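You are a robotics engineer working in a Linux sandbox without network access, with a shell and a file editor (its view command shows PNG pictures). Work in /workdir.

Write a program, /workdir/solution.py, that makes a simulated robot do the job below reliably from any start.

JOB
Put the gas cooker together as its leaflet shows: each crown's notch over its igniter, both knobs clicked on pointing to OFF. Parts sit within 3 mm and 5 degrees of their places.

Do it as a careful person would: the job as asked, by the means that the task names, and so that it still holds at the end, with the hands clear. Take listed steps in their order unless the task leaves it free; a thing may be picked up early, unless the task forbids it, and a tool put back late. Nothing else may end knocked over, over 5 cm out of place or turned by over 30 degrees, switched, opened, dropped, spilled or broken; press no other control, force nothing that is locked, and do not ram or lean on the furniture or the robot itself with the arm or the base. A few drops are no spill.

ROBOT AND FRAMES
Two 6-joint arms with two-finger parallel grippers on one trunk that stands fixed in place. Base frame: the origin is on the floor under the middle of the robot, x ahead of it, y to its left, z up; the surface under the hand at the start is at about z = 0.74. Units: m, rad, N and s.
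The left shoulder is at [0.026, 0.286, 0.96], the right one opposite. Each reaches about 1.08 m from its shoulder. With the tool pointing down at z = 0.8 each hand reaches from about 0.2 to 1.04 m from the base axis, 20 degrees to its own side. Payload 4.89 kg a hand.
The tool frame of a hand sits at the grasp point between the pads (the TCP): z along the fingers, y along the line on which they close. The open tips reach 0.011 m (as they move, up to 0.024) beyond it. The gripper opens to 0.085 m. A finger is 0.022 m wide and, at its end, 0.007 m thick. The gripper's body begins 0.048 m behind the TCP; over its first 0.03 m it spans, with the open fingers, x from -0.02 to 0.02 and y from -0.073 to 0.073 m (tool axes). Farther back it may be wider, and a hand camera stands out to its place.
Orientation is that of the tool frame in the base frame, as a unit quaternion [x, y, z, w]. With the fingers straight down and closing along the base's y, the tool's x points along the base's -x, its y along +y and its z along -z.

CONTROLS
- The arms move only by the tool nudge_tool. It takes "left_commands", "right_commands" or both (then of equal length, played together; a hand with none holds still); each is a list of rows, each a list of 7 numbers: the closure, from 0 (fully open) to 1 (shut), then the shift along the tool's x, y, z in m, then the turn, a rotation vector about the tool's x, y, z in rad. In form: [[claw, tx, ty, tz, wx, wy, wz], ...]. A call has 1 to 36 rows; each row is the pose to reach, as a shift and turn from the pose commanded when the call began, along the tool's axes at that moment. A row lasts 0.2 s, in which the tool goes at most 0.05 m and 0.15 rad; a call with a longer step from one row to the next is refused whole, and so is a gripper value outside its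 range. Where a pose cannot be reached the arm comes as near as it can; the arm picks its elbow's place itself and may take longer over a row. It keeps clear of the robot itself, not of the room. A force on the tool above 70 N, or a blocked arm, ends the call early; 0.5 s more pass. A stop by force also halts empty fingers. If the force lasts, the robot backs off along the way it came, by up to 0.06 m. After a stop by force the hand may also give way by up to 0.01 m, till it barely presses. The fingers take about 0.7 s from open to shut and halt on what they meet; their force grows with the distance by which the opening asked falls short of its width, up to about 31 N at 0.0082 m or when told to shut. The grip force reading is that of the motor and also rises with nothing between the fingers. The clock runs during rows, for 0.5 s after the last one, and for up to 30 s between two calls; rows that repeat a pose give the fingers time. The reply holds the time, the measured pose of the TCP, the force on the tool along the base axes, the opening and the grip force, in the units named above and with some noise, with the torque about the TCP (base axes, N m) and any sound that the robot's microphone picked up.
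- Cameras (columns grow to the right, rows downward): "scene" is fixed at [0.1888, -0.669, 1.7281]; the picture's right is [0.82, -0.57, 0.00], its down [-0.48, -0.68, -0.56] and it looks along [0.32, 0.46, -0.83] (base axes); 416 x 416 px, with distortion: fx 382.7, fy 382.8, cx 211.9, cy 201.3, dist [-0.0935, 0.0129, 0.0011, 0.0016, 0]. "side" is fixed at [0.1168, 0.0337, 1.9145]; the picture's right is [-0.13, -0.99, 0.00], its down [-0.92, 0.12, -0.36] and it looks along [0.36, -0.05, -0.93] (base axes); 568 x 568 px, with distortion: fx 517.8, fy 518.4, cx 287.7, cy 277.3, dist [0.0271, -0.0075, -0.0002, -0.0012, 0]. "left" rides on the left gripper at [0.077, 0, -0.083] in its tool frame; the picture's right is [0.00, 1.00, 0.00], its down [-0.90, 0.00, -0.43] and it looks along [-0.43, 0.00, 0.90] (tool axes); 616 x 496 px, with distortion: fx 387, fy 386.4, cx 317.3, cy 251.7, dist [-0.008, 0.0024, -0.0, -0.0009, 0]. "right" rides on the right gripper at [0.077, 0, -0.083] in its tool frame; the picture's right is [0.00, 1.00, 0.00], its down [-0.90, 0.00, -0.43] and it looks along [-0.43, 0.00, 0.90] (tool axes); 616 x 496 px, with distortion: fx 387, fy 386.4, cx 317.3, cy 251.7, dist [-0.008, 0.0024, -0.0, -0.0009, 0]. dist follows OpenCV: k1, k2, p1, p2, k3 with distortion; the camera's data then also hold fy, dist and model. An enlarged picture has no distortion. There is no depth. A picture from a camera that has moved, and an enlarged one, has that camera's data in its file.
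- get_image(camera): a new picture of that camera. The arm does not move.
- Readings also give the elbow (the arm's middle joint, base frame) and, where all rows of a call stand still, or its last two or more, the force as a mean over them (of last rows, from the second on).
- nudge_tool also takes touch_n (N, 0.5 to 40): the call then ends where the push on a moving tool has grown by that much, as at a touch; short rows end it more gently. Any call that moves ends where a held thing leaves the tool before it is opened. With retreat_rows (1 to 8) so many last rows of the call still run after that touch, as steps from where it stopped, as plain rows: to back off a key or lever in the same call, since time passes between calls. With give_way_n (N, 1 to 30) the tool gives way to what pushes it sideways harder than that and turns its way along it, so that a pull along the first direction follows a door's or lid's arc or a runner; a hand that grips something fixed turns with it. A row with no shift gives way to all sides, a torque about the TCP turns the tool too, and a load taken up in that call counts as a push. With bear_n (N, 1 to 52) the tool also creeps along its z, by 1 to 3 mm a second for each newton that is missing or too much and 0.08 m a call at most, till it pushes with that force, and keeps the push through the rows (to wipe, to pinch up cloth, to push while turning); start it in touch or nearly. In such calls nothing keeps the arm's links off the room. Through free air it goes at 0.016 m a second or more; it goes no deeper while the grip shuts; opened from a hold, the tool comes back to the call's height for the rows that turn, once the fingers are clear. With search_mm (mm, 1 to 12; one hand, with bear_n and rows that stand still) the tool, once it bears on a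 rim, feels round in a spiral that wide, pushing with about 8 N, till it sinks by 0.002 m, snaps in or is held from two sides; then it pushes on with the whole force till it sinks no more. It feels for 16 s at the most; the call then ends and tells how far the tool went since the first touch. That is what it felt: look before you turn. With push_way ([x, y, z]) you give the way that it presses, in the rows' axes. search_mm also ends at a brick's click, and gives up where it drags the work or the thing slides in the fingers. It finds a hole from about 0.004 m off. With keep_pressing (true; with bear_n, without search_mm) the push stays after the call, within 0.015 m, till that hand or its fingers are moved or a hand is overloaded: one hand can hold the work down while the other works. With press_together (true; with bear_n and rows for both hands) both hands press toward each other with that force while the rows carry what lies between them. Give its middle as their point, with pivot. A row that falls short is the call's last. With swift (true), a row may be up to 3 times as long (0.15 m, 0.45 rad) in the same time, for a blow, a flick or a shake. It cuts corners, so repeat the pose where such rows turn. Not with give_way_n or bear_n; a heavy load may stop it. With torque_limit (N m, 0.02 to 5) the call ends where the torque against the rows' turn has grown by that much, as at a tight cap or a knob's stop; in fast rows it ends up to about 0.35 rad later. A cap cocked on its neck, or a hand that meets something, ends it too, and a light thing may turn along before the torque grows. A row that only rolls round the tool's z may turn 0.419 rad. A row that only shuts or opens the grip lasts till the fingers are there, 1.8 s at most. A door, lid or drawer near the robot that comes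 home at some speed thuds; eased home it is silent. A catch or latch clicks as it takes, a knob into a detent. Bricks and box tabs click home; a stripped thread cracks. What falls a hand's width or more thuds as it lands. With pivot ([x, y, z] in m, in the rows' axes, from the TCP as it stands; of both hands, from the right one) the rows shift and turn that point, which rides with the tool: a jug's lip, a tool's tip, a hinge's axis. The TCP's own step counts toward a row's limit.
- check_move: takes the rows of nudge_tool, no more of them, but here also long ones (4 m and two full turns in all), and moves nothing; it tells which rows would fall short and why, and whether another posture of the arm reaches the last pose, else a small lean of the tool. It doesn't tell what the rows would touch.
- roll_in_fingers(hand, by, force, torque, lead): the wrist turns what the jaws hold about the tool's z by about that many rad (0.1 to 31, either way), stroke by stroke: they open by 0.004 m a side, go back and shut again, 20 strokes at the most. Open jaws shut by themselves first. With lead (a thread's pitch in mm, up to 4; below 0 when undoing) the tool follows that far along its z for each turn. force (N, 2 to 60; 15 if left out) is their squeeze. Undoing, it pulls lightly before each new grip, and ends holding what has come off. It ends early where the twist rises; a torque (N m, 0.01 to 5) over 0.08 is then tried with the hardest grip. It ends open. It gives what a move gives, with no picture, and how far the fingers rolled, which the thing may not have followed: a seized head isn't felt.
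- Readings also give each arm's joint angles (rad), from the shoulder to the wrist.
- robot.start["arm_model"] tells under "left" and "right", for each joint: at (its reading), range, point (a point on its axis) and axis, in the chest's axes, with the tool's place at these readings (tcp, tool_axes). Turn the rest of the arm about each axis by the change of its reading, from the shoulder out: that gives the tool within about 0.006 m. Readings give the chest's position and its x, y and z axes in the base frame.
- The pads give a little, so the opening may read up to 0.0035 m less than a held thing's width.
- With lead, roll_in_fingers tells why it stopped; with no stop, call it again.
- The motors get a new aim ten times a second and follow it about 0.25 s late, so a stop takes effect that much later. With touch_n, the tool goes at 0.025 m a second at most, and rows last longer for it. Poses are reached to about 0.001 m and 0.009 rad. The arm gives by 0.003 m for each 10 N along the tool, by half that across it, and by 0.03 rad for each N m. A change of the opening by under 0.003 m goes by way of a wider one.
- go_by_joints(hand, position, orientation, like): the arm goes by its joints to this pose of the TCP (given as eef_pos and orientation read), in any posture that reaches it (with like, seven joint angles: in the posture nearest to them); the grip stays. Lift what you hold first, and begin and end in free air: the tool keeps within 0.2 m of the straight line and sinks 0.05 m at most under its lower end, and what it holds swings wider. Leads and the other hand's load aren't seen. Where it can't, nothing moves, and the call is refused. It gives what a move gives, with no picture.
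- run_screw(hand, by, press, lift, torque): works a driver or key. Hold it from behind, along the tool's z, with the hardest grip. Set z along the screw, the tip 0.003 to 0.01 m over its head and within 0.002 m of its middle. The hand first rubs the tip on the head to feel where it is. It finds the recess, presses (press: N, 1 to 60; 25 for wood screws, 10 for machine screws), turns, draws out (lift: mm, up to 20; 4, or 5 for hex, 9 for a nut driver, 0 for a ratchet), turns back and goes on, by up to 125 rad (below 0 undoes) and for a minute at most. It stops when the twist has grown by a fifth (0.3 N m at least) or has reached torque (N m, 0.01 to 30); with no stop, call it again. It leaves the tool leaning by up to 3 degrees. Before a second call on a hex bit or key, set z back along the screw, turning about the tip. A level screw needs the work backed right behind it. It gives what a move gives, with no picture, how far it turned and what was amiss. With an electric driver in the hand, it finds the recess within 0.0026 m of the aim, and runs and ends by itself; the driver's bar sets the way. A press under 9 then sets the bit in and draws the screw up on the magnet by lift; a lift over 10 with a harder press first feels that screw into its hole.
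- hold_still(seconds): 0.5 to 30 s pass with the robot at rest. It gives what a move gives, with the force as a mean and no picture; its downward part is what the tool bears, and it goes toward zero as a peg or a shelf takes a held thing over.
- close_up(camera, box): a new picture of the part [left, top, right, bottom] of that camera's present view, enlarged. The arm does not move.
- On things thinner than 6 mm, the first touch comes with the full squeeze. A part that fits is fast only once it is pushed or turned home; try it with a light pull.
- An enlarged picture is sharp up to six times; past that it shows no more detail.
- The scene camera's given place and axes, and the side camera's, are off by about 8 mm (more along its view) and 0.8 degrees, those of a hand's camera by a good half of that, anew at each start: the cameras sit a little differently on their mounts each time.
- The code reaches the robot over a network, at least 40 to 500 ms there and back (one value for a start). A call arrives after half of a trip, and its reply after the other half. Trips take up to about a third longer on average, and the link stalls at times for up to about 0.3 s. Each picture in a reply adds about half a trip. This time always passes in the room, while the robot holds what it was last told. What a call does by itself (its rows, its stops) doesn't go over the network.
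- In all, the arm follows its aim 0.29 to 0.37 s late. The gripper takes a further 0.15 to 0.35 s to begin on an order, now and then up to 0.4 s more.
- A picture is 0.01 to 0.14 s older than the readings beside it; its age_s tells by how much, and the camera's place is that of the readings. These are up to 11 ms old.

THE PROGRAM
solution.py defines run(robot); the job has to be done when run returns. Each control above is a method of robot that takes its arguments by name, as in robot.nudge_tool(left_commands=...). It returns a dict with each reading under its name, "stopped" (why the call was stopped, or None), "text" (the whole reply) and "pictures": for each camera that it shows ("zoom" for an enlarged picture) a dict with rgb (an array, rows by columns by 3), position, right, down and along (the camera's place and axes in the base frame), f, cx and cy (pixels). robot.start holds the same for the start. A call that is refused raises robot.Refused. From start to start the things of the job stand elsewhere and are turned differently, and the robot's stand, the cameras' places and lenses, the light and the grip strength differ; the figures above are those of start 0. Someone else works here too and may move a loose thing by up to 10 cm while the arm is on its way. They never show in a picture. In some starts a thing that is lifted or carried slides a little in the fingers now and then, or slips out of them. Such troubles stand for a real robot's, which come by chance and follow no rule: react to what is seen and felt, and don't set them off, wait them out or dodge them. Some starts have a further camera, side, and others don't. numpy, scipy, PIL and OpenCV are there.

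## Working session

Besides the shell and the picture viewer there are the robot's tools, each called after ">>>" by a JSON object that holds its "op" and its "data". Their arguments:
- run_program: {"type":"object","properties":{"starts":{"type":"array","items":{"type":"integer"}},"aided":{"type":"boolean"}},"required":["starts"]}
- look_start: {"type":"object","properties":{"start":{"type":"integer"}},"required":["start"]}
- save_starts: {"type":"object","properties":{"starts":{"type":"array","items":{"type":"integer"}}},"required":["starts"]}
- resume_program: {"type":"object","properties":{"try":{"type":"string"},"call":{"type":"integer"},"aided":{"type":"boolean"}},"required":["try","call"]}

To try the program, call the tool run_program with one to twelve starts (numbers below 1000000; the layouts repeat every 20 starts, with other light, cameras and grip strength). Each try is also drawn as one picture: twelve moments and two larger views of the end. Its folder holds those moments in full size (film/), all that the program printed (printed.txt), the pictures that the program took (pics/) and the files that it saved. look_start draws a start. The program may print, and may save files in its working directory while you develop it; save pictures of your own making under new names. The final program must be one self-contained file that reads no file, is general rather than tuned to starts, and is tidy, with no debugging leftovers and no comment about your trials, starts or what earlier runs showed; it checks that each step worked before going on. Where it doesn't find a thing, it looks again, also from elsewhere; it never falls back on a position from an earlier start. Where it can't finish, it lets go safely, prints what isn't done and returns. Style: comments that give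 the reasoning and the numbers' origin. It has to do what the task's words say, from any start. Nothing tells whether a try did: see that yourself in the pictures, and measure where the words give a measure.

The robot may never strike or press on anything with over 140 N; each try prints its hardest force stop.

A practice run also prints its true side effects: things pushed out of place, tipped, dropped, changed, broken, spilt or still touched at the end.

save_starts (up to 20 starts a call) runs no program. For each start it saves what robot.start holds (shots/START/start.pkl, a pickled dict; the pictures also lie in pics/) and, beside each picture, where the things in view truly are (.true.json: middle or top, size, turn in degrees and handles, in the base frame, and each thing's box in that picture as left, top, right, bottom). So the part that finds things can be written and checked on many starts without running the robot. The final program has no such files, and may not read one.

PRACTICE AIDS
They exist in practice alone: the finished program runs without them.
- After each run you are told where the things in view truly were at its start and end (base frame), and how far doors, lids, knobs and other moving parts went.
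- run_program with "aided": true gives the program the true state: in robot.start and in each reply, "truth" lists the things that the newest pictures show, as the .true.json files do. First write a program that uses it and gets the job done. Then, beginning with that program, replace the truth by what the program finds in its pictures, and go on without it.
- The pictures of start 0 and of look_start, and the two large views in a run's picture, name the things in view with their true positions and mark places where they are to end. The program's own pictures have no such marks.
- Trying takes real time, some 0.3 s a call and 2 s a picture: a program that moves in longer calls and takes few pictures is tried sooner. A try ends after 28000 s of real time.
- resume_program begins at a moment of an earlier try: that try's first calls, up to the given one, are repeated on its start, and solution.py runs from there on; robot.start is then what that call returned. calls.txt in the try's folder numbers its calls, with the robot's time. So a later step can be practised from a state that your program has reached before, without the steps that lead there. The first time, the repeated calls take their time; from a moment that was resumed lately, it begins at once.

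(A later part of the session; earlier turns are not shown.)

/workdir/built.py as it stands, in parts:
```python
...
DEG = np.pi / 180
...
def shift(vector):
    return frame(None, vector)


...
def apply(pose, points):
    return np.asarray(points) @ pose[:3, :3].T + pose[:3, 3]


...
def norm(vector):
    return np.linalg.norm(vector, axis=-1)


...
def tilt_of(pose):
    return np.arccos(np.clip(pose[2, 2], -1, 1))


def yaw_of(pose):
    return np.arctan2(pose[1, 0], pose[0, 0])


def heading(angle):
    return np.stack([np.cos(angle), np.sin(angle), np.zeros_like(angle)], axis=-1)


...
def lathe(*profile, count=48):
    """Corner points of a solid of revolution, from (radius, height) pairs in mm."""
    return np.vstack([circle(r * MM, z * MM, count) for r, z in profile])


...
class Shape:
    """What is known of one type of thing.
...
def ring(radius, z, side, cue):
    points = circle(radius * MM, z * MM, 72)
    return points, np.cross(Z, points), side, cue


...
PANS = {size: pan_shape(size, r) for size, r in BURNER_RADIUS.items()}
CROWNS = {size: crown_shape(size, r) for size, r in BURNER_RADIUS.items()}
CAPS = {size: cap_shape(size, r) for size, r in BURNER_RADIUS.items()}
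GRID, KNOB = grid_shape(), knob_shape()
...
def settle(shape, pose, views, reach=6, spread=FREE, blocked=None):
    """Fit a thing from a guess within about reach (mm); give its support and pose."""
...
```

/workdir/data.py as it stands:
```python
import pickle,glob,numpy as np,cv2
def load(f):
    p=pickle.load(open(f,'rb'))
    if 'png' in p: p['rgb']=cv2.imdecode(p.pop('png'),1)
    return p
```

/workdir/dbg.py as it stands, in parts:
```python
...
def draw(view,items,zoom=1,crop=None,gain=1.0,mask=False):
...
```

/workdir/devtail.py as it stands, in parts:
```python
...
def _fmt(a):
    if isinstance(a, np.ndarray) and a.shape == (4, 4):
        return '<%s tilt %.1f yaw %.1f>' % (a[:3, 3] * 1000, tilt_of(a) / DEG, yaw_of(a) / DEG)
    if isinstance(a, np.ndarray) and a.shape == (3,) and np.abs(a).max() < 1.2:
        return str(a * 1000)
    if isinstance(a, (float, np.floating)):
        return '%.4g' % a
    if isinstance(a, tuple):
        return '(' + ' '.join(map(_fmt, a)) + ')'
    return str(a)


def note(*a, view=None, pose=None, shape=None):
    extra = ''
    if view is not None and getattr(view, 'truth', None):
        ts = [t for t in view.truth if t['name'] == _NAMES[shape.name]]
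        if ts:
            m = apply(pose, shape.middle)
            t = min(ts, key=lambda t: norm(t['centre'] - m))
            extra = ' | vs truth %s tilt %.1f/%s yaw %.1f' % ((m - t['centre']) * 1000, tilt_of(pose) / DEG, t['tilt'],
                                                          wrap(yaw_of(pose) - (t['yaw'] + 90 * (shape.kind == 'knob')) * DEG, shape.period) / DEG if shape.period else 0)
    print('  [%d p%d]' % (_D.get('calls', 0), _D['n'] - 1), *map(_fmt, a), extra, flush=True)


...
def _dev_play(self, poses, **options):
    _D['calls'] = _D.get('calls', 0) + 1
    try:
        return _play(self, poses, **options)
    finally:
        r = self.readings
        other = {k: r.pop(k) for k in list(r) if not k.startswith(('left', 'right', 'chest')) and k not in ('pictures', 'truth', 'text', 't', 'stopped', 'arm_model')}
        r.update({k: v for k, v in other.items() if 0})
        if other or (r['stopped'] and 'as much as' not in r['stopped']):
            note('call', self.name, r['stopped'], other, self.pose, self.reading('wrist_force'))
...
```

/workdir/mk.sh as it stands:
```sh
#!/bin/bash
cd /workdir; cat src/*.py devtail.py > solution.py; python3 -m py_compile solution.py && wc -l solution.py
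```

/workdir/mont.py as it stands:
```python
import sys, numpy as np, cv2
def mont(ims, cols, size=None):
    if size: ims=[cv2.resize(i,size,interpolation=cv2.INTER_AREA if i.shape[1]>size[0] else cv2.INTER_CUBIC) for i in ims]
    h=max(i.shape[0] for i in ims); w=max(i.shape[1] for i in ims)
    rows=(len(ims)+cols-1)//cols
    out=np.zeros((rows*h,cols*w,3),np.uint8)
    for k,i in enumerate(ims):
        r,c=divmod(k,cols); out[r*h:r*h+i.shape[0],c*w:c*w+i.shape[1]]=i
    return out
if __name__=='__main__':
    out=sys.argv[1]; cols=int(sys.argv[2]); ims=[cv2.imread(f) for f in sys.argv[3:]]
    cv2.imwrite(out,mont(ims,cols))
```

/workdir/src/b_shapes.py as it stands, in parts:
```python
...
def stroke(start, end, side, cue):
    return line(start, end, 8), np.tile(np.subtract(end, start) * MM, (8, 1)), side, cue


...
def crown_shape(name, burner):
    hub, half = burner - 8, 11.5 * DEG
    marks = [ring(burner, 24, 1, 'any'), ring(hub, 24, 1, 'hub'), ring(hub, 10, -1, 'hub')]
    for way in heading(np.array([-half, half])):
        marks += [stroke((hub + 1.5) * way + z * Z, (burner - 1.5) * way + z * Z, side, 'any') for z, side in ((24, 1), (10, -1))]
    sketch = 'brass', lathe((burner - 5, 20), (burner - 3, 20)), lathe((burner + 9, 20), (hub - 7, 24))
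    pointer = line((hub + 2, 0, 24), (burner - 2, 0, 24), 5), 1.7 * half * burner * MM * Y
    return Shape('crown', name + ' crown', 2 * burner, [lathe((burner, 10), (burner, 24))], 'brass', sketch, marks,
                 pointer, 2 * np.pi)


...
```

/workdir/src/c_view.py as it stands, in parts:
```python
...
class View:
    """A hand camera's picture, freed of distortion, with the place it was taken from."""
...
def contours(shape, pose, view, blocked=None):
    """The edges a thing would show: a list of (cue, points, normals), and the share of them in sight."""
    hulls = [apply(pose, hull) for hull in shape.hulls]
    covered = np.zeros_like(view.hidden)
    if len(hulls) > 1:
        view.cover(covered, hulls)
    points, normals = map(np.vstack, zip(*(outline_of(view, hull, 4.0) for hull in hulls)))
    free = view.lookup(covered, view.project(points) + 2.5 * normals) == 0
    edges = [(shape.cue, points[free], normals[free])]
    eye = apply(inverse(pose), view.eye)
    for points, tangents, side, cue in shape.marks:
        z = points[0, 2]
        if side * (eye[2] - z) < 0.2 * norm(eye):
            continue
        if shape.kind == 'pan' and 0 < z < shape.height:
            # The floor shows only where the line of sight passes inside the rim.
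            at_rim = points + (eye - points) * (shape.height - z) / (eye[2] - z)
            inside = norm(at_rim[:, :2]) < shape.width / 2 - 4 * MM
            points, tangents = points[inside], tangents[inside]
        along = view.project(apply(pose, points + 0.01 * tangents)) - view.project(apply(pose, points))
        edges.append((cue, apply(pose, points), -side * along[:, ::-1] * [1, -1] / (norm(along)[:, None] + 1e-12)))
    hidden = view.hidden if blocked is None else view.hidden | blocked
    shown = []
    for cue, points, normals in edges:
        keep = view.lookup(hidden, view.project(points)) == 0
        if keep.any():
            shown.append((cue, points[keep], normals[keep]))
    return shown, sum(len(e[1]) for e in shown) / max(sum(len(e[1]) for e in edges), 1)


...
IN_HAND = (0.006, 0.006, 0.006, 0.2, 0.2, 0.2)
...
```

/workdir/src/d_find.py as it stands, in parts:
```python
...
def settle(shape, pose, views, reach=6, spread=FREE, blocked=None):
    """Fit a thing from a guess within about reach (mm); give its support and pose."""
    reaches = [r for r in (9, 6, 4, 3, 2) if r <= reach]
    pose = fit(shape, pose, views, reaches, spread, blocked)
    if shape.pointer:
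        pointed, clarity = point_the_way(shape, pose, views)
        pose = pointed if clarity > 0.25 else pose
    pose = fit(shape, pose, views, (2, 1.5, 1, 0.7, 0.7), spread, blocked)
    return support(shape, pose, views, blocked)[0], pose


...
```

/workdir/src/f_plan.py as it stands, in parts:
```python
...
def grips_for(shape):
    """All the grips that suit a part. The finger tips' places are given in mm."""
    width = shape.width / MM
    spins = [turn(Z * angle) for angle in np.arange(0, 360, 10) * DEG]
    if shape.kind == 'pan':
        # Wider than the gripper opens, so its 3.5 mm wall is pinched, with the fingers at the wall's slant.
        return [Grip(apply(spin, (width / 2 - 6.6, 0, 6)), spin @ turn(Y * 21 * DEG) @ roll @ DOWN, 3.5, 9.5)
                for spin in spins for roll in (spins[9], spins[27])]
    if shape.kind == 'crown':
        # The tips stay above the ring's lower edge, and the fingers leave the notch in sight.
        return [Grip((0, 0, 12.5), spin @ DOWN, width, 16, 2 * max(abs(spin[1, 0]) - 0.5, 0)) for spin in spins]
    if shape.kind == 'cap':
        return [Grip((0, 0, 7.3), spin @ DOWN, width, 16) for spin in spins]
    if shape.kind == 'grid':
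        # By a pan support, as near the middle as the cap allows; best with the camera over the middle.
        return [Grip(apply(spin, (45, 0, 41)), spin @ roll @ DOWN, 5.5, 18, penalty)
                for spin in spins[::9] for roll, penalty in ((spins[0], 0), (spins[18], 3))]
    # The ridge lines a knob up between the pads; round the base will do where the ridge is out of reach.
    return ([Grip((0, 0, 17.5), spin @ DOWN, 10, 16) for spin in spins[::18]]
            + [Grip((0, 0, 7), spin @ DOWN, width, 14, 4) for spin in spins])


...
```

>>> {"op": "run_program", "data": {"starts": [0], "aided": true}}

```text
start 0: the program ran to its end; ended at 444 s after 269 calls; force stops 0; side effects: none; picture: runs/010_start0/film.png
truly, at the start (base frame, m): cooker body middle [0.504, -0.07, 0.788], turned -90.0 degrees; large drip pan middle [0.413, -0.48, 0.756], turned -57.0 degrees; large burner crown middle [0.501, -0.349, 0.76], turned 137.0 degrees; large cooker ring cap middle [0.595, -0.349, 0.756], turned -21.0 degrees; square cooker grid middle [0.645, -0.504, 0.772], turned 78.0 degrees; small drip pan middle [0.382, 0.323, 0.756], turned -170.0 degrees; small burner crown middle [0.519, 0.18, 0.76], turned -26.0 degrees; small cooker ring cap middle [0.691, 0.207, 0.756], turned 80.0 degrees; square cooker grid middle [0.643, 0.394, 0.772], turned 156.0 degrees; gas knob middle [0.677, 0.039, 0.754], turned -94.0 degrees; gas knob middle [0.392, 0.201, 0.762], turned -20.0 degrees; parts board middle [0.528, 0.276, 0.744], turned -88.0 degrees; gas cooker leaflet middle [0.833, -0.062, 0.873], turned -87.0 degrees; parts board middle [0.503, -0.421, 0.744], turned -93.0 degrees
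truly, at the end (base frame, m): cooker body middle [0.504, -0.07, 0.788], turned -90.0 degrees; large drip pan middle [0.529, 0.022, 0.81], turned 48.0 degrees; large burner crown middle [0.528, 0.023, 0.826], turned -176.0 degrees; large cooker ring cap middle [0.595, -0.349, 0.756], turned -21.0 degrees; square cooker grid middle [0.645, -0.504, 0.772], turned 78.0 degrees; small drip pan middle [0.528, -0.161, 0.81], turned -154.0 degrees; small burner crown middle [0.519, 0.18, 0.76], turned -26.0 degrees; small cooker ring cap middle [0.691, 0.207, 0.756], turned 80.0 degrees; square cooker grid middle [0.643, 0.394, 0.772], turned 156.0 degrees; gas knob middle [0.677, 0.039, 0.754], turned -94.0 degrees; gas knob middle [0.392, 0.201, 0.762], turned -20.0 degrees; parts board middle [0.503, -0.421, 0.744], turned -93.0 degrees; parts board middle [0.528, 0.276, 0.744], turned -88.0 degrees
-0.5 -0.1 -0.1] [-0.1, -0.6, 1.2] 
  [218 p63] check large crown 0.8199 [0.5 0.6 0.3 4.5]  | vs truth [-0.5  0.3  0.3] tilt 0.3/0 yaw 0.4
  [220 p64] check large crown 0.8021 [0.4 1.  0.1 4.6]  | vs truth [-0.3  0.3 -0.1] tilt 0.1/0 yaw 0.5
The large crown: it does not sit right.
  [226 p66] grip large crown left 0.0002592 <[527.6  22.1 814.6] tilt 0.0 yaw -176.0> 
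  [228 p67] closer large crown 0.8139 (0.7931 1) <[527.7  22.2 814.6] tilt 0.3 yaw -175.9> 
  [231 p67] gripped 0.0581 0.058 [ 0.2 -0.  -0.8] 
  [234 p68] in hand large crown 0.7067 <[-0.2 -0.2 32.5] tilt 179.9 yaw -25.9> <[-0.2 -0.  32.8] tilt 180.0 yaw -30.0>  | vs truth [ 0.2 -0.7  1.3] tilt 0.5/1 yaw -4.3
  [236 p68] entry [-0.2  0.6 -0.4] 
  [237 p68] call left stopped in row 8 (left hand): the force on the tool changed by as much as was asked; the commanded pose now lies on the row's line, as far along as the tool got {'stopped in row 8 (left hand)': "the force on the tool changed by as much as was asked; the commanded pose now lies on the row's line, as far along as the tool got"} <[528.5  21.9 847.4] tilt 179.8 yaw 154.0> [0.7, 0.0, 0.4] 
  [237 p68] lowered stopped in row 8 (left hand): the force on the tool changed by as much as was asked; the commanded pose now lies on the row's line, as far along as the tool got 4.49e-05 [ 0.6 -0.3  0. ] [0.7, 0.0, 0.4] 
  [241 p69] check large crown 0.8172 [0.6 0.2 0.6 3.8]  | vs truth [-0.4 -0.1  0.6] tilt 0.6/0 yaw -0.3
  [243 p70] check large crown 0.8016 [0.9 0.5 0.5 4.1]  | vs truth [-0.2 -0.   0.4] tilt 0.5/0 yaw 0.0
The large crown: it does not sit right.
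  [249 p72] grip large crown left 0.0002406 <[528.5  21.9 814.3] tilt 0.0 yaw -176.1> 
  [251 p73] closer large crown 0.819 (0.8253 1) <[528.4  21.8 814.6] tilt 0.2 yaw -176.0> 
  [254 p73] gripped 0.058 0.058 [ 0.5 -0.2 -1.2] 
  [257 p74] in hand large crown 0.7272 <[-0.3  0.1 32.7] tilt 179.0 yaw -25.4> <[-0.5 -0.  33.2] tilt 180.0 yaw -30.0>  | vs truth [0.3 0.3 0.6] tilt 1.1/1 yaw -4.5
  [259 p74] entry [ 0.1 -0.1  0. ] 
  [260 p74] lowered None 2.095e-05 [0.4 0.6 0. ] [-0.3, 0.0, 1.0] 
  [264 p75] check large crown 0.8049 [0.4 0.5 0.2 4.5]  | vs truth [ 0.  -0.6  0.3] tilt 0.2/0 yaw 0.5
  [266 p76] check large crown 0.7865 [0.5 0.4 1.3 4.5]  | vs truth [ 0.1 -0.5  0.4] tilt 1.3/0 yaw 0.4
The large crown: it does not sit right.
Not done: large crown, small crown, large cap, small cap, grid of the large burner, grid of the small burner, knob of the large burner, knob of the small burner.
```

```bash
cd /workdir; python3 - <<'E'
s=open('/workdir/devtail.py').read()
s=s.replace("        r.update({k: v for k, v in other.items() if 0})\n","        other = {k: v for k, v in other.items() if not k.startswith('stopped in')}\n")
s=s.replace("    return str(a)\n","    if isinstance(a, str) and 'as much as' in a:\n        return 'TOUCH'\n    return str(a)\n")
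open('/workdir/devtail.py','w').write(s)
E
sed -n 4,42p runs/010_start0/printed.txt | grep -v " call " | sed 's/stopped in row.*tool got/TOUCH/' | cut -c1-210
cat >> dbg.py <<'E'
SHAPES={s.name:s for s in [*PANS.values(),*CROWNS.values(),*CAPS.values(),GRID,KNOB]}
def RV(run,n):
    d=glob.glob(f'/workdir/runs/{run}')[0]; p=load(f'{d}/v{n:03d}.pkl'); v=View(p,p['tool'],p['mount'],p['w']); v.p=p
    if p['load']: v.shape=SHAPES[p['load'][0]]; v.guess=p['tool']@p['load'][1]
    return v
E
cat > t6.py <<'E'
from dbg import *
ims=[]
for n in range(18,36):
    v=RV('010_start0',n)
    if v.p['load']:
        m,P=settle(v.shape,v.guess,[v],3,IN_HAND); ims.append(draw(v,[(v.shape,P)],gain=1.5,mask=True)); print(n)
v=RV('010_start0',74); m,P=settle(v.shape,v.guess,[v],3,IN_HAND); ims=ims[:3]+[draw(v,[(v.shape,P)],gain=1.5,crop=(P[:3,3]+Z*.02,.045,496))]
cv2.imwrite('v/p1.png',mont(ims,4))
E
python3 t6.py
```

```text
  [41 p17] grip large drip pan right 0.8221 <[ 413.1 -479.3  747.2] tilt 0.0 yaw 0.0> 
  [43 p18] closer large drip pan 0.6768 (0.07072 0.796) <[ 413.1 -479.2  747.3] tilt 0.3 yaw 0.0> 
The large drip pan: it is no longer where it was seen.
  [49 p20] grip large drip pan right 0.916 <[ 471.2 -467.6  746.7] tilt 0.0 yaw 0.0> 
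  [51 p21] closer large drip pan 0.8237 (0.8541 0.7969) <[ 471.1 -467.6  747.4] tilt 0.1 yaw 0.0> 
  [54 p21] gripped 0.0036 0.0035 [-0.2 -0.3 -0.6] 
  [57 p22] in hand large drip pan 0.6067 <[  0.5 -40.9  48.7] tilt 156.3 yaw 170.6> <[  0.2 -43.   47.9] tilt 159.0 yaw 170.7>  | vs truth [-1.8 -0.7  0.2] tilt 2.8/3 yaw 0.0
  [59 p22] entry [ 0.3 -0.5 -0.1] 
  [60 p22] lowered None 0.0007966 [-0.6  0.1  0.8] [-0.8, -0.3, 2.9] 
  [64 p23] check large drip pan 0.5683 [1.1 0.3 0.2 0. ]  | vs truth [ 0.   0.4 -0.9] tilt 0.2/0 yaw 0.0
  [69 p25] grip small drip pan left 0.5042 <[381.9 322.9 748.8] tilt 0.0 yaw 0.0> 
  [71 p26] closer small drip pan 0.8981 (0.8366 0.7972) <[382.  322.8 748.6] tilt 0.2 yaw 0.0> 
  [74 p26] gripped 0.0044 0.0035 [0.4 0.  0.1] 
  [77 p27] in hand small drip pan 0.6798 <[ 0.4 36.7 45.7] tilt 157.2 yaw 161.4> <[-0.4 37.4 45.1] tilt 159.0 yaw 161.2>  | vs truth [ 0.4 -0.1  0.7] tilt 1.6/2 yaw 0.0
  [79 p27] entry [ 0.1 -0.6  0.1] 
  [80 p27] lowered None -0.0001952 [ 0.4  0.3 -0.2] [-0.3, 0.8, 3.0] 
  [84 p28] check small drip pan 0.6612 [0.7 0.1 0.3 0. ]  | vs truth [-0.1 -0.3  0.9] tilt 0.3/0 yaw 0.0
  [89 p30] grip large crown right 0.0006344 <[ 500.9 -348.7  747. ] tilt 0.0 yaw 137.3> 
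  [91 p31] closer large crown 0.8651 (0.8253 1) <[ 501.  -348.7  747.2] tilt 0.2 yaw 137.4> 
  [94 p31] gripped 0.0579 0.058 [-0.9 -0.3 -0.4] 
  [97 p32] in hand large crown 0.7521 <[ 0.8  0.2 32.2] tilt 179.8 yaw 25.8> <[ 0.9 -0.  32.4] tilt 180.0 yaw 30.0>  | vs truth [-0.2  0.5 -0.7] tilt 0.2/0 yaw 4.2
  [98 p32] entry [ 0.4 -0.2  0.9] 
  [99 p32] lowered None -6.095e-05 [ 0.3 -0.2 -0.1] [0.5, 0.4, 2.3] 
  [103 p33] check large crown 0.8526 [0.3 0.4 0.5 4.3]  | vs truth [ 0.2  0.8 -1.1] tilt 0.5/0 yaw -0.3
  [105 p34] check large crown 0.8158 [0.3 0.1 1.3 4.7]  | vs truth [ 0.   0.8 -0.6] tilt 1.3/0 yaw -0.7
The large crown: it does not sit right.
  [112 p36] grip large crown left 0.001521 <[528.2  21.3 814.6] tilt 0.0 yaw 175.5> 
  [114 p37] closer large crown 0.8305 (0.7881 1) <[528.4  21.3 814.7] tilt 0.4 yaw 175.7> 
  [117 p37] gripped 0.0575 0.058 [0.4 0.6 0.1] 
  [120 p38] in hand large crown 0.7071 <[-0.1 -0.2 31.6] tilt 179.5 yaw -24.9> <[-0.4 -0.  31.8] tilt 180.0 yaw -30.0>  | vs truth [-0.5  0.2  0.9] tilt 0.7/1 yaw -4.6
  [121 p38] entry [-0.   0.1 -0.2] 
  [122 p38] lowered None 4.481e-05 [ 0.4 -0.3  0. ] [1.1, -0.4, 1.3] 
  [126 p39] check large crown 0.8252 [0.4 0.4 0.4 4.9]  | vs truth [ 0.3 -0.2  0.5] tilt 0.4/0 yaw -0.2
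  [128 p40] check large crown 0.7769 [0.5 0.4 1.1 5.1]  | vs truth [ 0.4 -0.1  0.5] tilt 1.1/0 yaw 0.0
The large crown: it does not sit right.
  [134 p42] grip large crown left 0.0003766 <[528.1  21.9 815. ] tilt 0.0 yaw -175.1> 
  [136 p43] closer large crown 0.7994 (0.7676 1) <[528.1  22.  815. ] tilt 0.4 yaw -175.2> 
  [139 p43] gripped 0.0577 0.058 [ 0.8  0.4 -0.4] 
  [142 p44] in hand large crown 0.7135 <[-0.9 -0.  32.5] tilt 179.4 yaw -25.6> <[-0.9 -0.  32.4] tilt 180.0 yaw -30.0>  | vs truth [-0.4  0.1  1.3] tilt 1.0/1 yaw -4.3
22
27
32
```

View /workdir/v/p1.png

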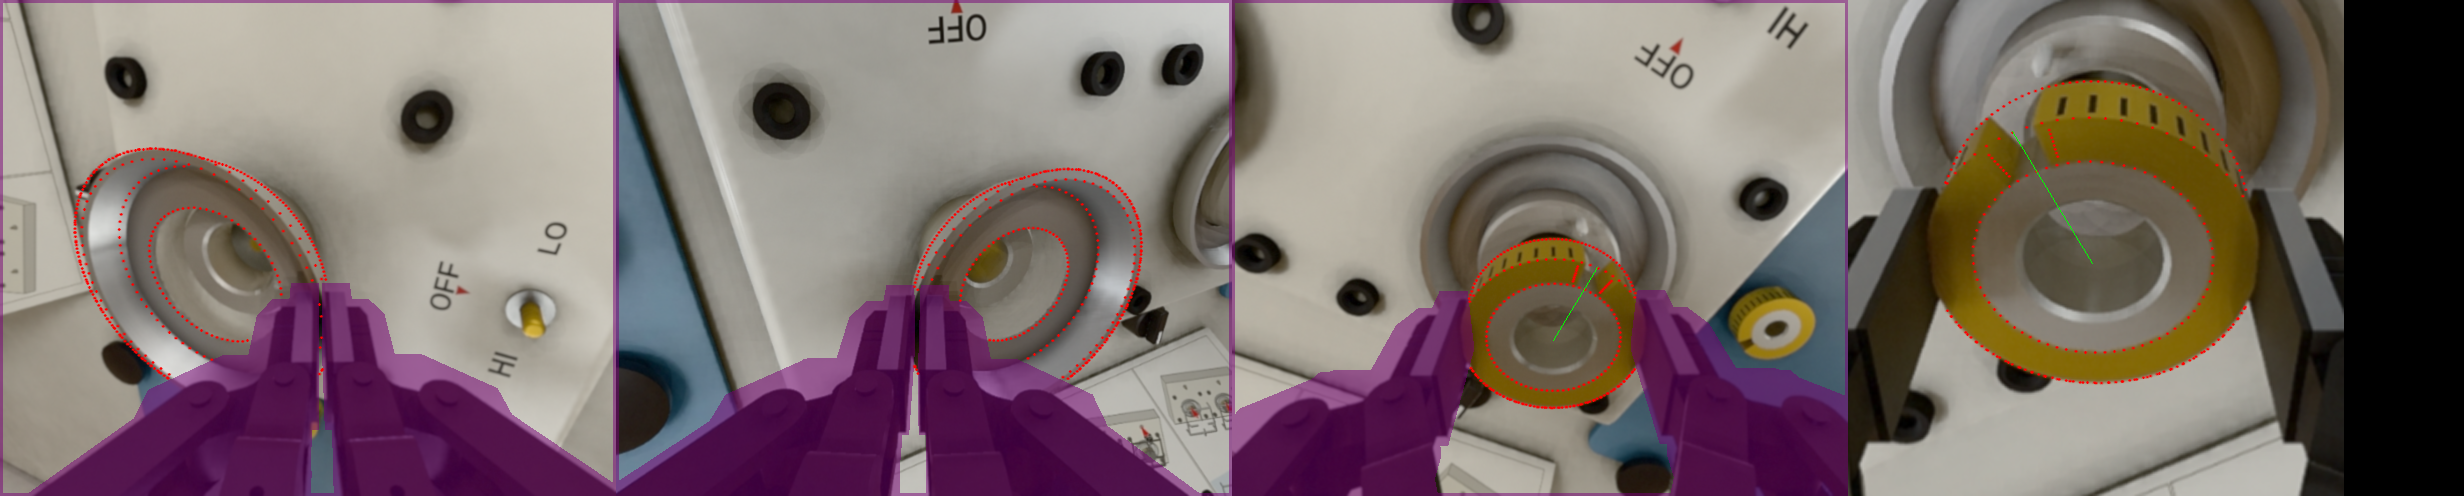

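```bash
cd /workdir; python3 - <<'E'
s=open('/workdir/src/b_shapes.py').read()
old=s[s.index("    for way in heading(np.array([-half, half])):"):s.index("    sketch = 'brass'")]
new='''    for angle, span in ((half, (hub + 1.5, burner - 1.5)), (-half, (burner - 1.5, hub + 1.5))):
        ends = np.outer(span, heading(angle))
        marks += [stroke(*(ends + 24 * Z), 1, 'brass'), stroke(*(ends + 10 * Z), -1, 'brass')]
'''
s=s.replace(old,new)
open('/workdir/src/b_shapes.py','w').write(s)
s=open('/workdir/src/c_view.py').read()
s=s.replace('''        if shape.kind == 'pan' and 0 < z''','''        if cue == 'brass' and np.cross(tangents[0], Z) @ eye > 0.1 * norm(tangents[0]) * norm(eye):
            continue    # this wall of the notch is in sight, and as yellow as the face beside it
        if shape.kind == 'pan' and 0 < z''')
open('/workdir/src/c_view.py','w').write(s)
s=open('/workdir/src/d_find.py').read()
s=s.replace("        pose = pointed if clarity > 0.25 else pose\n","""        if clarity > 0.25 and (reach > 3 or pointed[:3, 0] @ pose[:3, 0] < np.cos(10 * DEG)):
            pose = pointed
""")
open('/workdir/src/d_find.py','w').write(s)
s=open('/workdir/src/f_plan.py').read()
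s=s.replace("2 * max(abs(spin[1, 0]) - 0.5, 0))","abs(spin[1, 0]) + 0.3 * (spin[0, 0] < 0))")
open('/workdir/src/f_plan.py','w').write(s)
s=open('/workdir/devtail.py').read()
s=s.replace("extra, flush=True)","extra, flush=True, file=_LOG)").replace("_D = {","_LOG = open('log.txt', 'w')\n_print = print\ndef print(*a, **k):\n    _print(*a, **k)\n    if 'file' not in k:\n        _print(*a, file=_LOG, flush=True)\n_D = {")
open('/workdir/devtail.py','w').write(s)
E
cat > t6.py <<'E'
from dbg import *
ims=[]
for n in (32,38,44,74):
    v=RV('010_start0',n); m,P=settle(v.shape,v.guess,[v],3,IN_HAND); print(m,yaw_of(P)/DEG,[t['yaw'] for t in v.p['truth'] if t['name']=='large burner crown'])
E
python3 t6.py; python3 t8.py | grep BAD; ./mk.sh
```

```text
0.792041266595808 179.75407396692623 [-180.0]
0.7573975217225462 179.25543979630078 [179.0]
0.7384344402619982 -179.268192185826 [-180.0]
0.7447789195500981 -179.80414508373264 [180.0]
  BAD 9 10 gas knob 0.83 [-0.4 -1.3 -0.1] tilt 19.5 20 yawerr -4.0
1334 solution.py
```

>>> {"op": "run_program", "data": {"starts": [0], "aided": true}}

```text
start 0: the program ran to its end; ended at 703 s after 409 calls; force stops 0; side effects: none; picture: runs/011_start0/film.png
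truly, at the start (base frame, m): cooker body middle [0.504, -0.07, 0.788], turned -90.0 degrees; large drip pan middle [0.413, -0.48, 0.756], turned -57.0 degrees; large burner crown middle [0.501, -0.349, 0.76], turned 137.0 degrees; large cooker ring cap middle [0.595, -0.349, 0.756], turned -21.0 degrees; square cooker grid middle [0.645, -0.504, 0.772], turned 78.0 degrees; small drip pan middle [0.382, 0.323, 0.756], turned -170.0 degrees; small burner crown middle [0.519, 0.18, 0.76], turned -26.0 degrees; small cooker ring cap middle [0.691, 0.207, 0.756], turned 80.0 degrees; square cooker grid middle [0.643, 0.394, 0.772], turned 156.0 degrees; gas knob middle [0.677, 0.039, 0.754], turned -94.0 degrees; gas knob middle [0.392, 0.201, 0.762], turned -20.0 degrees; parts board middle [0.528, 0.276, 0.744], turned -88.0 degrees; gas cooker leaflet middle [0.833, -0.062, 0.873], turned -87.0 degrees; parts board middle [0.503, -0.421, 0.744], turned -93.0 degrees
truly, at the end (base frame, m): cooker body middle [0.504, -0.07, 0.788], turned -90.0 degrees; large drip pan middle [0.528, 0.021, 0.81], turned -27.0 degrees; large burner crown middle [0.528, 0.022, 0.826], turned -179.0 degrees; large cooker ring cap middle [0.527, 0.021, 0.839], turned 25.0 degrees; square cooker grid middle [0.529, -0.163, 0.83], turned -180.0 degrees; small drip pan middle [0.529, -0.162, 0.81], turned 22.0 degrees; small burner crown middle [0.527, -0.162, 0.826], turned -180.0 degrees; small cooker ring cap middle [0.527, -0.161, 0.839], turned 51.0 degrees; square cooker grid middle [0.527, 0.021, 0.83], turned -90.0 degrees; gas knob middle [0.401, -0.062, 0.816], turned 85.0 degrees; gas knob middle [0.367, 0.009, 0.82], turned -72.0 degrees; parts board middle [0.503,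 -0.421, 0.744], turned -93.0 degrees; parts board middle [0.528, 0.276, 0.744], turned -88.0 degrees
The knob of the large burner: it would not go down onto its seat.
The knob of the large burner: it cannot be made out in the fingers.
The knob of the large burner: it would not go down onto its seat.
The knob of the large burner: it would not go down onto its seat.
The knob of the large burner was not found.
Not done: knob of the large burner, knob of the small burner.
```

```bash
cd /workdir; grep -v " grip \| closer \| entry " runs/011_start0/log.txt | tail -n +12 | cut -c1-220
```

```text
  [87 p28] gripped 0.0567 0.058 [ 0.5  0.4 -0.4] 
  [90 p29] in hand large crown 0.7717 <[ 0.  -0.1 31.7] tilt 179.5 yaw 2.1> <[-0.5  0.  32.4] tilt 180.0 yaw -0.0>  | vs truth [-0.3 -0.6 -0.3] tilt 0.9/1 yaw -2.2
  [93 p29] lowered None -0.0001794 [ 0.3  0.4 -0.2] [1.2, -0.7, 1.8] 
  [97 p30] check large crown 0.8156 [0.8 0.8 0.2 2.5]  | vs truth [ 0.5 -0.6 -0.8] tilt 0.2/0 yaw -0.4
  [99 p31] check large crown 0.7577 [0.5 0.1 0.9 2.4]  | vs truth [ 0.1 -0.6 -0.1] tilt 0.9/0 yaw -0.5
  [109 p34] gripped 0.0458 0.046 [-0.2 -0.5 -0.1] 
  [112 p35] in hand small crown 0.7598 <[ 0.3 -0.2 34.4] tilt 179.0 yaw -30.1> <[ 0.2 -0.  34.4] tilt 180.0 yaw -30.0>  | vs truth [-0.1 -0.2 -1.5] tilt 1.1/1 yaw -0.3
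  [114 p35] lowered None -0.0001126 [ 0.1 -0.1 -0.1] [0.6, 0.8, 1.1] 
  [118 p36] check small crown 0.8114 [0.1 0.5 0.7 0.2]  | vs truth [ 0.3 -0.1 -1.5] tilt 0.7/0 yaw -0.0
  [128 p39] gripped 0.0585 0.06 [ 0.8  0.5 -0.2] 
  [131 p40] in hand large cap 0.6639 <[-1.4  0.  27.3] tilt 179.5 yaw 170.0> <[-0.8  0.  26.5] tilt 180.0 yaw 170.0>  | vs truth [ 1.7  0.4 -2.1] tilt 0.7/1 yaw 0.0
  [134 p40] lowered TOUCH -0.0007024 [ 0.4 -0.1 -0.7] [0.6, 1.0, -0.4] 
  [138 p41] check large cap 0.7827 [1.  2.2 1.6 0. ]  | vs truth [ 1.4  0.  -3.2] tilt 1.6/0 yaw 0.0
  [140 p42] check large cap 0.7277 [1.3 0.4 1.6 0. ]  | vs truth [ 0.4 -0.2 -1.3] tilt 1.6/0 yaw 0.0
  [150 p45] gripped 0.0468 0.048 [-0.   0.5 -0.9] 
  [153 p46] in hand small cap 0.8216 <[-1.3  0.1 30.9] tilt 179.5 yaw 170.0> <[ 0.  -0.  29.7] tilt 180.0 yaw 170.0>  | vs truth [ 1.2 -0.7 -2.6] tilt 0.8/1 yaw 0.0
  [156 p46] lowered None -0.0005791 [ 0.2 -0.2 -0.6] [-1.1, 0.9, 2.6] 
  [160 p47] check small cap 0.7977 [0.9 2.6 2.5 0. ]  | vs truth [ 1.9 -0.4 -4.6] tilt 2.5/0 yaw 0.0
  [162 p48] check small cap 0.686 [1.5 1.  3.  0. ]  | vs truth [ 0.  -0.4 -0.9] tilt 3.0/0 yaw 0.0
  [171 p51] gripped 0.0055 0.0055 [ 0.1 -0.8 -0.4] 
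  [174 p52] in hand grid 0.7213 <[44.1  0.2 66.2] tilt 179.3 yaw -0.1> <[44.9  0.  65.9] tilt 180.0 yaw -0.0>  | vs truth [ 0.7 -0.3 -1.2] tilt 0.7/0 yaw -0.1
  [177 p52] lowered None -0.0008055 [ 0.1 -0.7 -0.8] [-0.6, -0.8, -1.1] 
  [181 p53] check grid 0.7387 [0.5 0.4 0.3 0.1]  | vs truth [ 0.4  0.5 -1.3] tilt 0.3/0 yaw 0.3
  [191 p56] gripped 0.0058 0.0055 [-0.1 -0.4 -1.2] 
  [194 p57] in hand grid 0.7831 <[46.  -0.1 66.1] tilt 179.7 yaw 89.9> <[45.1  0.  66.6] tilt 180.0 yaw 90.0>  | vs truth [ 0.   0.1 -0.2] tilt 0.6/1 yaw -0.3
  [196 p57] lowered None -0.0005349 [ 0.4 -1.  -0.5] [-0.2, -0.8, 3.3] 
  [200 p58] check grid 0.8179 [0.7 0.7 0.1 0.1]  | vs truth [-0.7  0.3 -0.6] tilt 0.1/0 yaw 0.2
  [210 p61] gripped 0.0102 0.01 [ 0.3 -0.  -1.5] 
  [213 p62] in hand knob 0.794 <[-0.3  0.1 43.7] tilt 178.3 yaw 178.4> <[-0.3  0.  43.5] tilt 180.0 yaw 180.0>  | vs truth [ 0.8 -0.1 -1. ] tilt 1.6/2 yaw 1.8
  [215 p62] lowered TOUCH 0.01254 [ 0.7 -0.1 12.5] [0.9, 0.9, 0.1] 
  [217 p63] in hand knob 0.826 <[-0.2  0.1 43.7] tilt 178.1 yaw 178.6> <[-0.3  0.1 43.7] tilt 178.3 yaw 178.4>  | vs truth [ 0.6  0.1 -1.1] tilt 0.4/0 yaw 1.0
  [219 p63] lowered TOUCH 0.0132 [ 0.4 -0.3 13.2] [1.0, 0.6, -0.9] 
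  [221 p64] in hand knob 0.805 <[-0.2  0.1 43.7] tilt 178.2 yaw 178.6> <[-0.2  0.1 43.7] tilt 178.1 yaw 178.6>  | vs truth [-0.3  0.1 -1.8] tilt 0.3/1 yaw 1.0
  [223 p64] lowered TOUCH 0.01212 [ 1.   0.  12.1] [3.1, 1.1, 1.4] 
The knob of the large burner: it would not go down onto its seat.
  [237 p68] gripped 0.0354 0.036 [-0.1  0.6 -0.6] 
  [239 p68] call left None {'heard': 'snap'} <[404.4  22.2 862.9] tilt 179.7 yaw 160.1> [0.9, -0.2, 3.0] 
  [240 p69] in hand knob 0.5693 <[ 4.7  0.6 24.7] tilt 172.3 yaw 160.7> <[ 0.1 -0.  30.7] tilt 180.0 yaw 160.0>  | vs truth [-6.7  2.5  4.9] tilt 7.4/1 yaw -1.6
  [243 p69] lowered TOUCH 0.01658 [ 1.4  0.5 16.6] [1.3, 1.1, 0.3] 
  [245 p70] in hand knob 0.3711 <[ 7.2  3.8 15.6] tilt 165.9 yaw 158.3> <[ 4.7  0.6 24.7] tilt 172.3 yaw 160.7>  | vs truth [-3.5  1.7 -4.2] tilt 10.5/2 yaw -0.5
The knob of the large burner: it cannot be made out in the fingers.
  [270 p81] survey knob 0.74@404,22 
  [280 p84] gripped 0.01 0.01 [ 0.6  0.1 -0.4] 
  [281 p84] call left None {'heard': 'pop'} <[404.5  22.7 871.8] tilt 179.0 yaw 177.6> [0.1, -0.3, 0.0] 
  [283 p85] in hand knob 0.7727 <[-1.3  0.1 43.3] tilt 179.4 yaw 178.3> <[-0.6  0.  42.4] tilt 180.0 yaw 180.0>  | vs truth [-0.3 -0.4 -0.8] tilt 0.6/1 yaw 2.1
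  [286 p85] lowered TOUCH 0.01177 [ 1.4  0.6 11.8] [3.7, -1.0, -0.4] 
  [288 p86] in hand knob 0.7942 <[-1.3  0.1 43.4] tilt 179.6 yaw 178.9> <[-1.3  0.1 43.3] tilt 179.4 yaw 178.3>  | vs truth [ 0.6  0.  -0.9] tilt 0.7/1 yaw 0.8
  [291 p86] lowered TOUCH 0.01229 [ 1.2  0.3 12.3] [0.5, 0.4, 0.3] 
  [293 p87] in hand knob 0.7959 <[-1.4  0.1 43.5] tilt 179.4 yaw 178.4> <[-1.3  0.1 43.4] tilt 179.6 yaw 178.9>  | vs truth [ 0.3  0.4 -1.1] tilt 0.6/1 yaw 1.8
  [295 p87] lowered TOUCH 0.01195 [ 1.6  0.5 11.9] [2.2, 1.2, 0.6] 
The knob of the large burner: it would not go down onto its seat.
  [307 p90] gripped 0.0099 0.01 [ 0.1  0.5 -0.4] 
  [310 p91] in hand knob 0.7953 <[ 0.2  0.2 43.1] tilt 178.6 yaw 178.6> <[-0.1  0.  42.4] tilt 180.0 yaw 180.0>  | vs truth [-0.3 -0.3 -1. ] tilt 1.6/0 yaw 1.5
  [312 p91] lowered TOUCH 0.01224 [ 1.1  0.2 12.2] [0.4, 0.2, 0.2] 
  [314 p92] in hand knob 0.7882 <[ 0.2  0.1 43. ] tilt 179.2 yaw 178.9> <[ 0.2  0.2 43.1] tilt 178.6 yaw 178.6>  | vs truth [ 0.1  0.1 -0.9] tilt 0.6/2 yaw 1.6
  [317 p92] lowered TOUCH 0.0124 [ 0.9  0.3 12.4] [0.5, 1.0, 0.8] 
  [319 p93] in hand knob 0.792 <[ 0.2  0.2 43.2] tilt 178.9 yaw 178.8> <[ 0.2  0.1 43. ] tilt 179.2 yaw 178.9>  | vs truth [ 0.6  0.  -0.8] tilt 0.6/1 yaw 1.6
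  [322 p93] lowered TOUCH 0.01259 [ 0.6  0.2 12.6] [0.7, 0.2, 0.7] 
The knob of the large burner: it would not go down onto its seat.
  [348 p104] survey knob  
  [362 p110] survey knob 0.32@817,-196 
  [386 p121] survey knob  
  [408 p131] survey knob  
The knob of the large burner was not found.
Not done: knob of the large burner, knob of the small burner.
```

```bash
cd /workdir; grep "^  \[2[2-4]\|^  \[27\|^  \[28[0-3]" runs/011_start0/log.txt | grep " grip \| closer \| entry " | cut -c1-150; cat > t6.py <<'E'
from dbg import *
ims=[]
for n in (62,65,66,68,69,70,82,83):
    v=RV('011_start0',n); t=min([t for t in v.p['truth'] if t['name']=='gas knob'],key=lambda t:norm(np.array(t['centre'])-[.404,.022,.82])); print(n,t['centre'],t['yaw'],t['tilt'],t['foot_top_z'],v.tool[:3,3])
    ims.append(draw(v,[],gain=1.6,crop=(np.array([.404,.022,.82]),.045,400)))
cv2.imwrite('v/p1.png',mont(ims,4))
E
python3 t6.py; sed -n 232,241p runs/011_start0/calls.txt | tr '\n' ';'
```

```text
  [222 p64] entry [-0.1  0.3 -0.4] 
  [232 p67] grip knob left 5.154 <[676.7  39.5 739.3] tilt 0.0 yaw -4.4> 
  [234 p68] closer knob 0.852 (0.7945 1) <[676.6  39.4 739.7] tilt 0.7 yaw -4.6> 
  [242 p69] entry [ 0.9  0.3 -0.1] 
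  [275 p83] grip knob left 1.104 <[404.7  21.9 803.9] tilt 0.0 yaw -1.4> 
  [277 p84] closer knob 0.7828 (0.7234 0.9574) <[404.6  22.1 804.4] tilt 0.8 yaw -2.2> 
62 [0.403, 0.022, 0.846] -90.0 2 [0.832, 0.861] [0.4031 0.0221 0.875 ]
65 [0.402, 0.022, 0.825] -92.0 17 [0.807, 0.844] [0.4285 0.2007 0.9035]
66 [0.402, 0.022, 0.825] -92.0 17 [0.807, 0.844] [0.7122 0.039  0.8973]
68 [0.402, 0.022, 0.825] -92.0 17 [0.807, 0.844] [0.6771 0.0393 0.8098]
69 [0.405, 0.022, 0.818] -92.0 0 [0.804, 0.832] [0.4044 0.0222 0.8629]
70 [0.405, 0.022, 0.818] -92.0 0 [0.804, 0.832] [0.4106 0.0191 0.8539]
82 [0.405, 0.022, 0.818] -92.0 0 [0.804, 0.832] [0.4405 0.0223 0.9619]
83 [0.405, 0.022, 0.818] -92.0 0 [0.804, 0.832] [ 0.3922 -0.0383  0.9563]
232 431.2 s get_image;233 433.5 s nudge_tool;234 433.6 s get_image;235 435.3 s nudge_tool;236 437.4 s nudge_tool;237 439.4 s nudge_tool;238 440.9 s nudge_tool;239 445.3 s nudge_tool;240 445.4 s get_image;241 447.8 s nudge_tool;
```

View /workdir/v/p1.png

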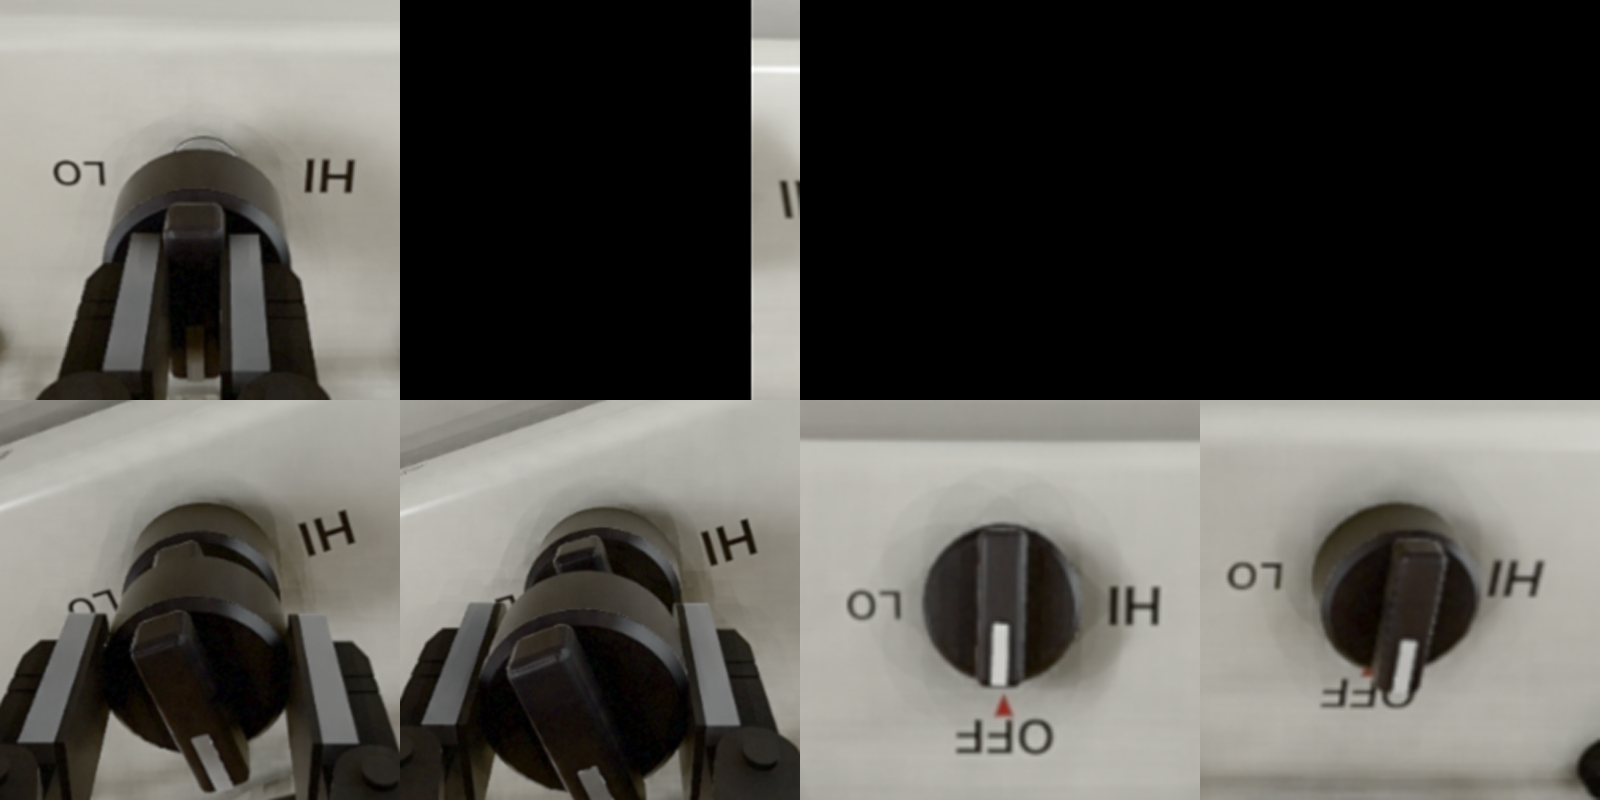

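```bash
cd /workdir; ls -l --time-style=full-iso runs/011_start0/v0[0-4]0.pkl runs/011_start0/v1[0-3]0.pkl runs/011_start0/pics | awk '{print $7,$9}' | head -14; du -sh runs/011_start0; df -h /workdir | tail -1; ls runs/011_start0/pics | wc -l
```

```text
18:21:10.327016872 runs/011_start0/v000.pkl
18:21:49.186381368 runs/011_start0/v010.pkl
18:23:17.053023137 runs/011_start0/v020.pkl
18:24:19.810273900 runs/011_start0/v030.pkl
18:26:48.327531465 runs/011_start0/v040.pkl
18:38:53.315221277 runs/011_start0/v100.pkl
18:39:31.018756854 runs/011_start0/v110.pkl
18:40:04.422543525 runs/011_start0/v120.pkl
18:40:39.359919451 runs/011_start0/v130.pkl
 
 
 
00:00:00.000000000 000_left.json
00:00:00.000000000 000_left.png
97M	runs/011_start0
/dev/vda        252G  2.2G   80G   3% /
272
```

```bash
cd /workdir; cat > t6.py <<'E'
from dbg import *
import built
NM={'large drip pan': 'large drip pan', 'small drip pan': 'small drip pan', 'large crown': 'large burner crown', 'small crown': 'small burner crown','large cap': 'large cooker ring cap', 'small cap': 'small cooker ring cap', 'grid': 'square cooker grid', 'knob': 'gas knob'}
def cap(name,burner,d1,d2,z):
    rim, spigot = burner + 1-d1, burner - 17.5
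    hulls = [lathe((rim, 8), (rim, z), (0.7 * rim, 15.2), (0.3 * rim, 16)), lathe((spigot - 1, 0), (spigot, 1.5), (spigot, 8))]
    s=CAPS[name]; return Shape('cap',s.name,2*rim,hulls,'dark',('dark',s.on,s.off),[ring(rim-d2,z,1,'any')])
for d1,d2,z in[(0,0,13.7),(.3,0,13.7),(.3,.2,13.7),(.5,0,13.7),(.4,0,14.2),(.4,0,13.2)]:
  o=[]
  for n,nm,b in[(37,'large',29),(39,'large',29),(40,'large',29),(41,'large',29),(43,'small',23),(45,'small',23),(46,'small',23),(47,'small',23)]:
    v=RV('011_start0',n); t=[t for t in v.p['truth'] if t['name']==NM[nm+' cap']][0]; sh=cap(nm,b,d1,d2,z)
    m,P=settle(sh,shift(t['centre']-sh.middle),[v],3,IN_HAND); e=(apply(P,sh.middle)-t['centre'])*1000
    o.append('%.2f %.1f,%.1f t%.0f'%(m,e[0],e[2],tilt_of(P)/DEG))
  print(d1,d2,z,' | '.join(o))
E
python3 t6.py
```

```text
0 0 13.7 0.96 0.4,-1.2 t3 | 0.79 1.7,-1.6 t2 | 0.63 1.9,-2.2 t0 | 0.79 1.4,-3.2 t2 | 0.94 0.2,-3.9 t1 | 0.83 1.7,-2.9 t0 | 0.81 1.2,-2.6 t1 | 0.80 1.9,-4.6 t3
0.3 0 13.7 0.96 0.2,1.2 t4 | 0.75 0.1,0.1 t0 | 0.63 1.3,-1.2 t0 | 0.79 0.7,-1.3 t2 | 0.94 -0.1,-1.0 t1 | 0.84 0.7,-1.3 t0 | 0.82 0.6,-1.4 t1 | 0.80 1.0,-2.2 t2
0.3 0.2 13.7 0.96 0.2,1.9 t4 | 0.72 -0.0,0.4 t0 | 0.63 1.1,-1.0 t1 | 0.76 0.4,-0.7 t2 | 0.94 -0.1,0.0 t0 | 0.82 0.5,-0.8 t0 | 0.79 0.6,-1.4 t1 | 0.78 0.7,-1.4 t3
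0.5 0 13.7 0.97 0.1,2.8 t3 | 0.79 0.4,0.7 t2 | 0.64 0.8,-0.5 t0 | 0.79 0.2,0.0 t2 | 0.94 -0.2,0.9 t0 | 0.84 0.1,-0.2 t0 | 0.81 0.1,-0.6 t1 | 0.80 0.5,-0.7 t3
0.4 0 14.2 0.97 0.1,1.5 t3 | 0.75 -0.0,0.0 t0 | 0.65 1.2,-1.5 t0 | 0.77 0.4,-1.2 t2 | 0.94 -0.1,-0.5 t1 | 0.83 0.5,-1.2 t1 | 0.80 0.6,-1.8 t1 | 0.80 0.7,-1.9 t3
0.4 0 13.2 0.98 0.2,2.5 t3 | 0.80 0.6,0.8 t2 | 0.63 0.6,-0.2 t1 | 0.79 0.4,-0.1 t1 | 0.94 -0.1,0.4 t0 | 0.82 0.3,-0.2 t0 | 0.81 0.1,-0.2 t1 | 0.80 0.7,-1.0 t2
```

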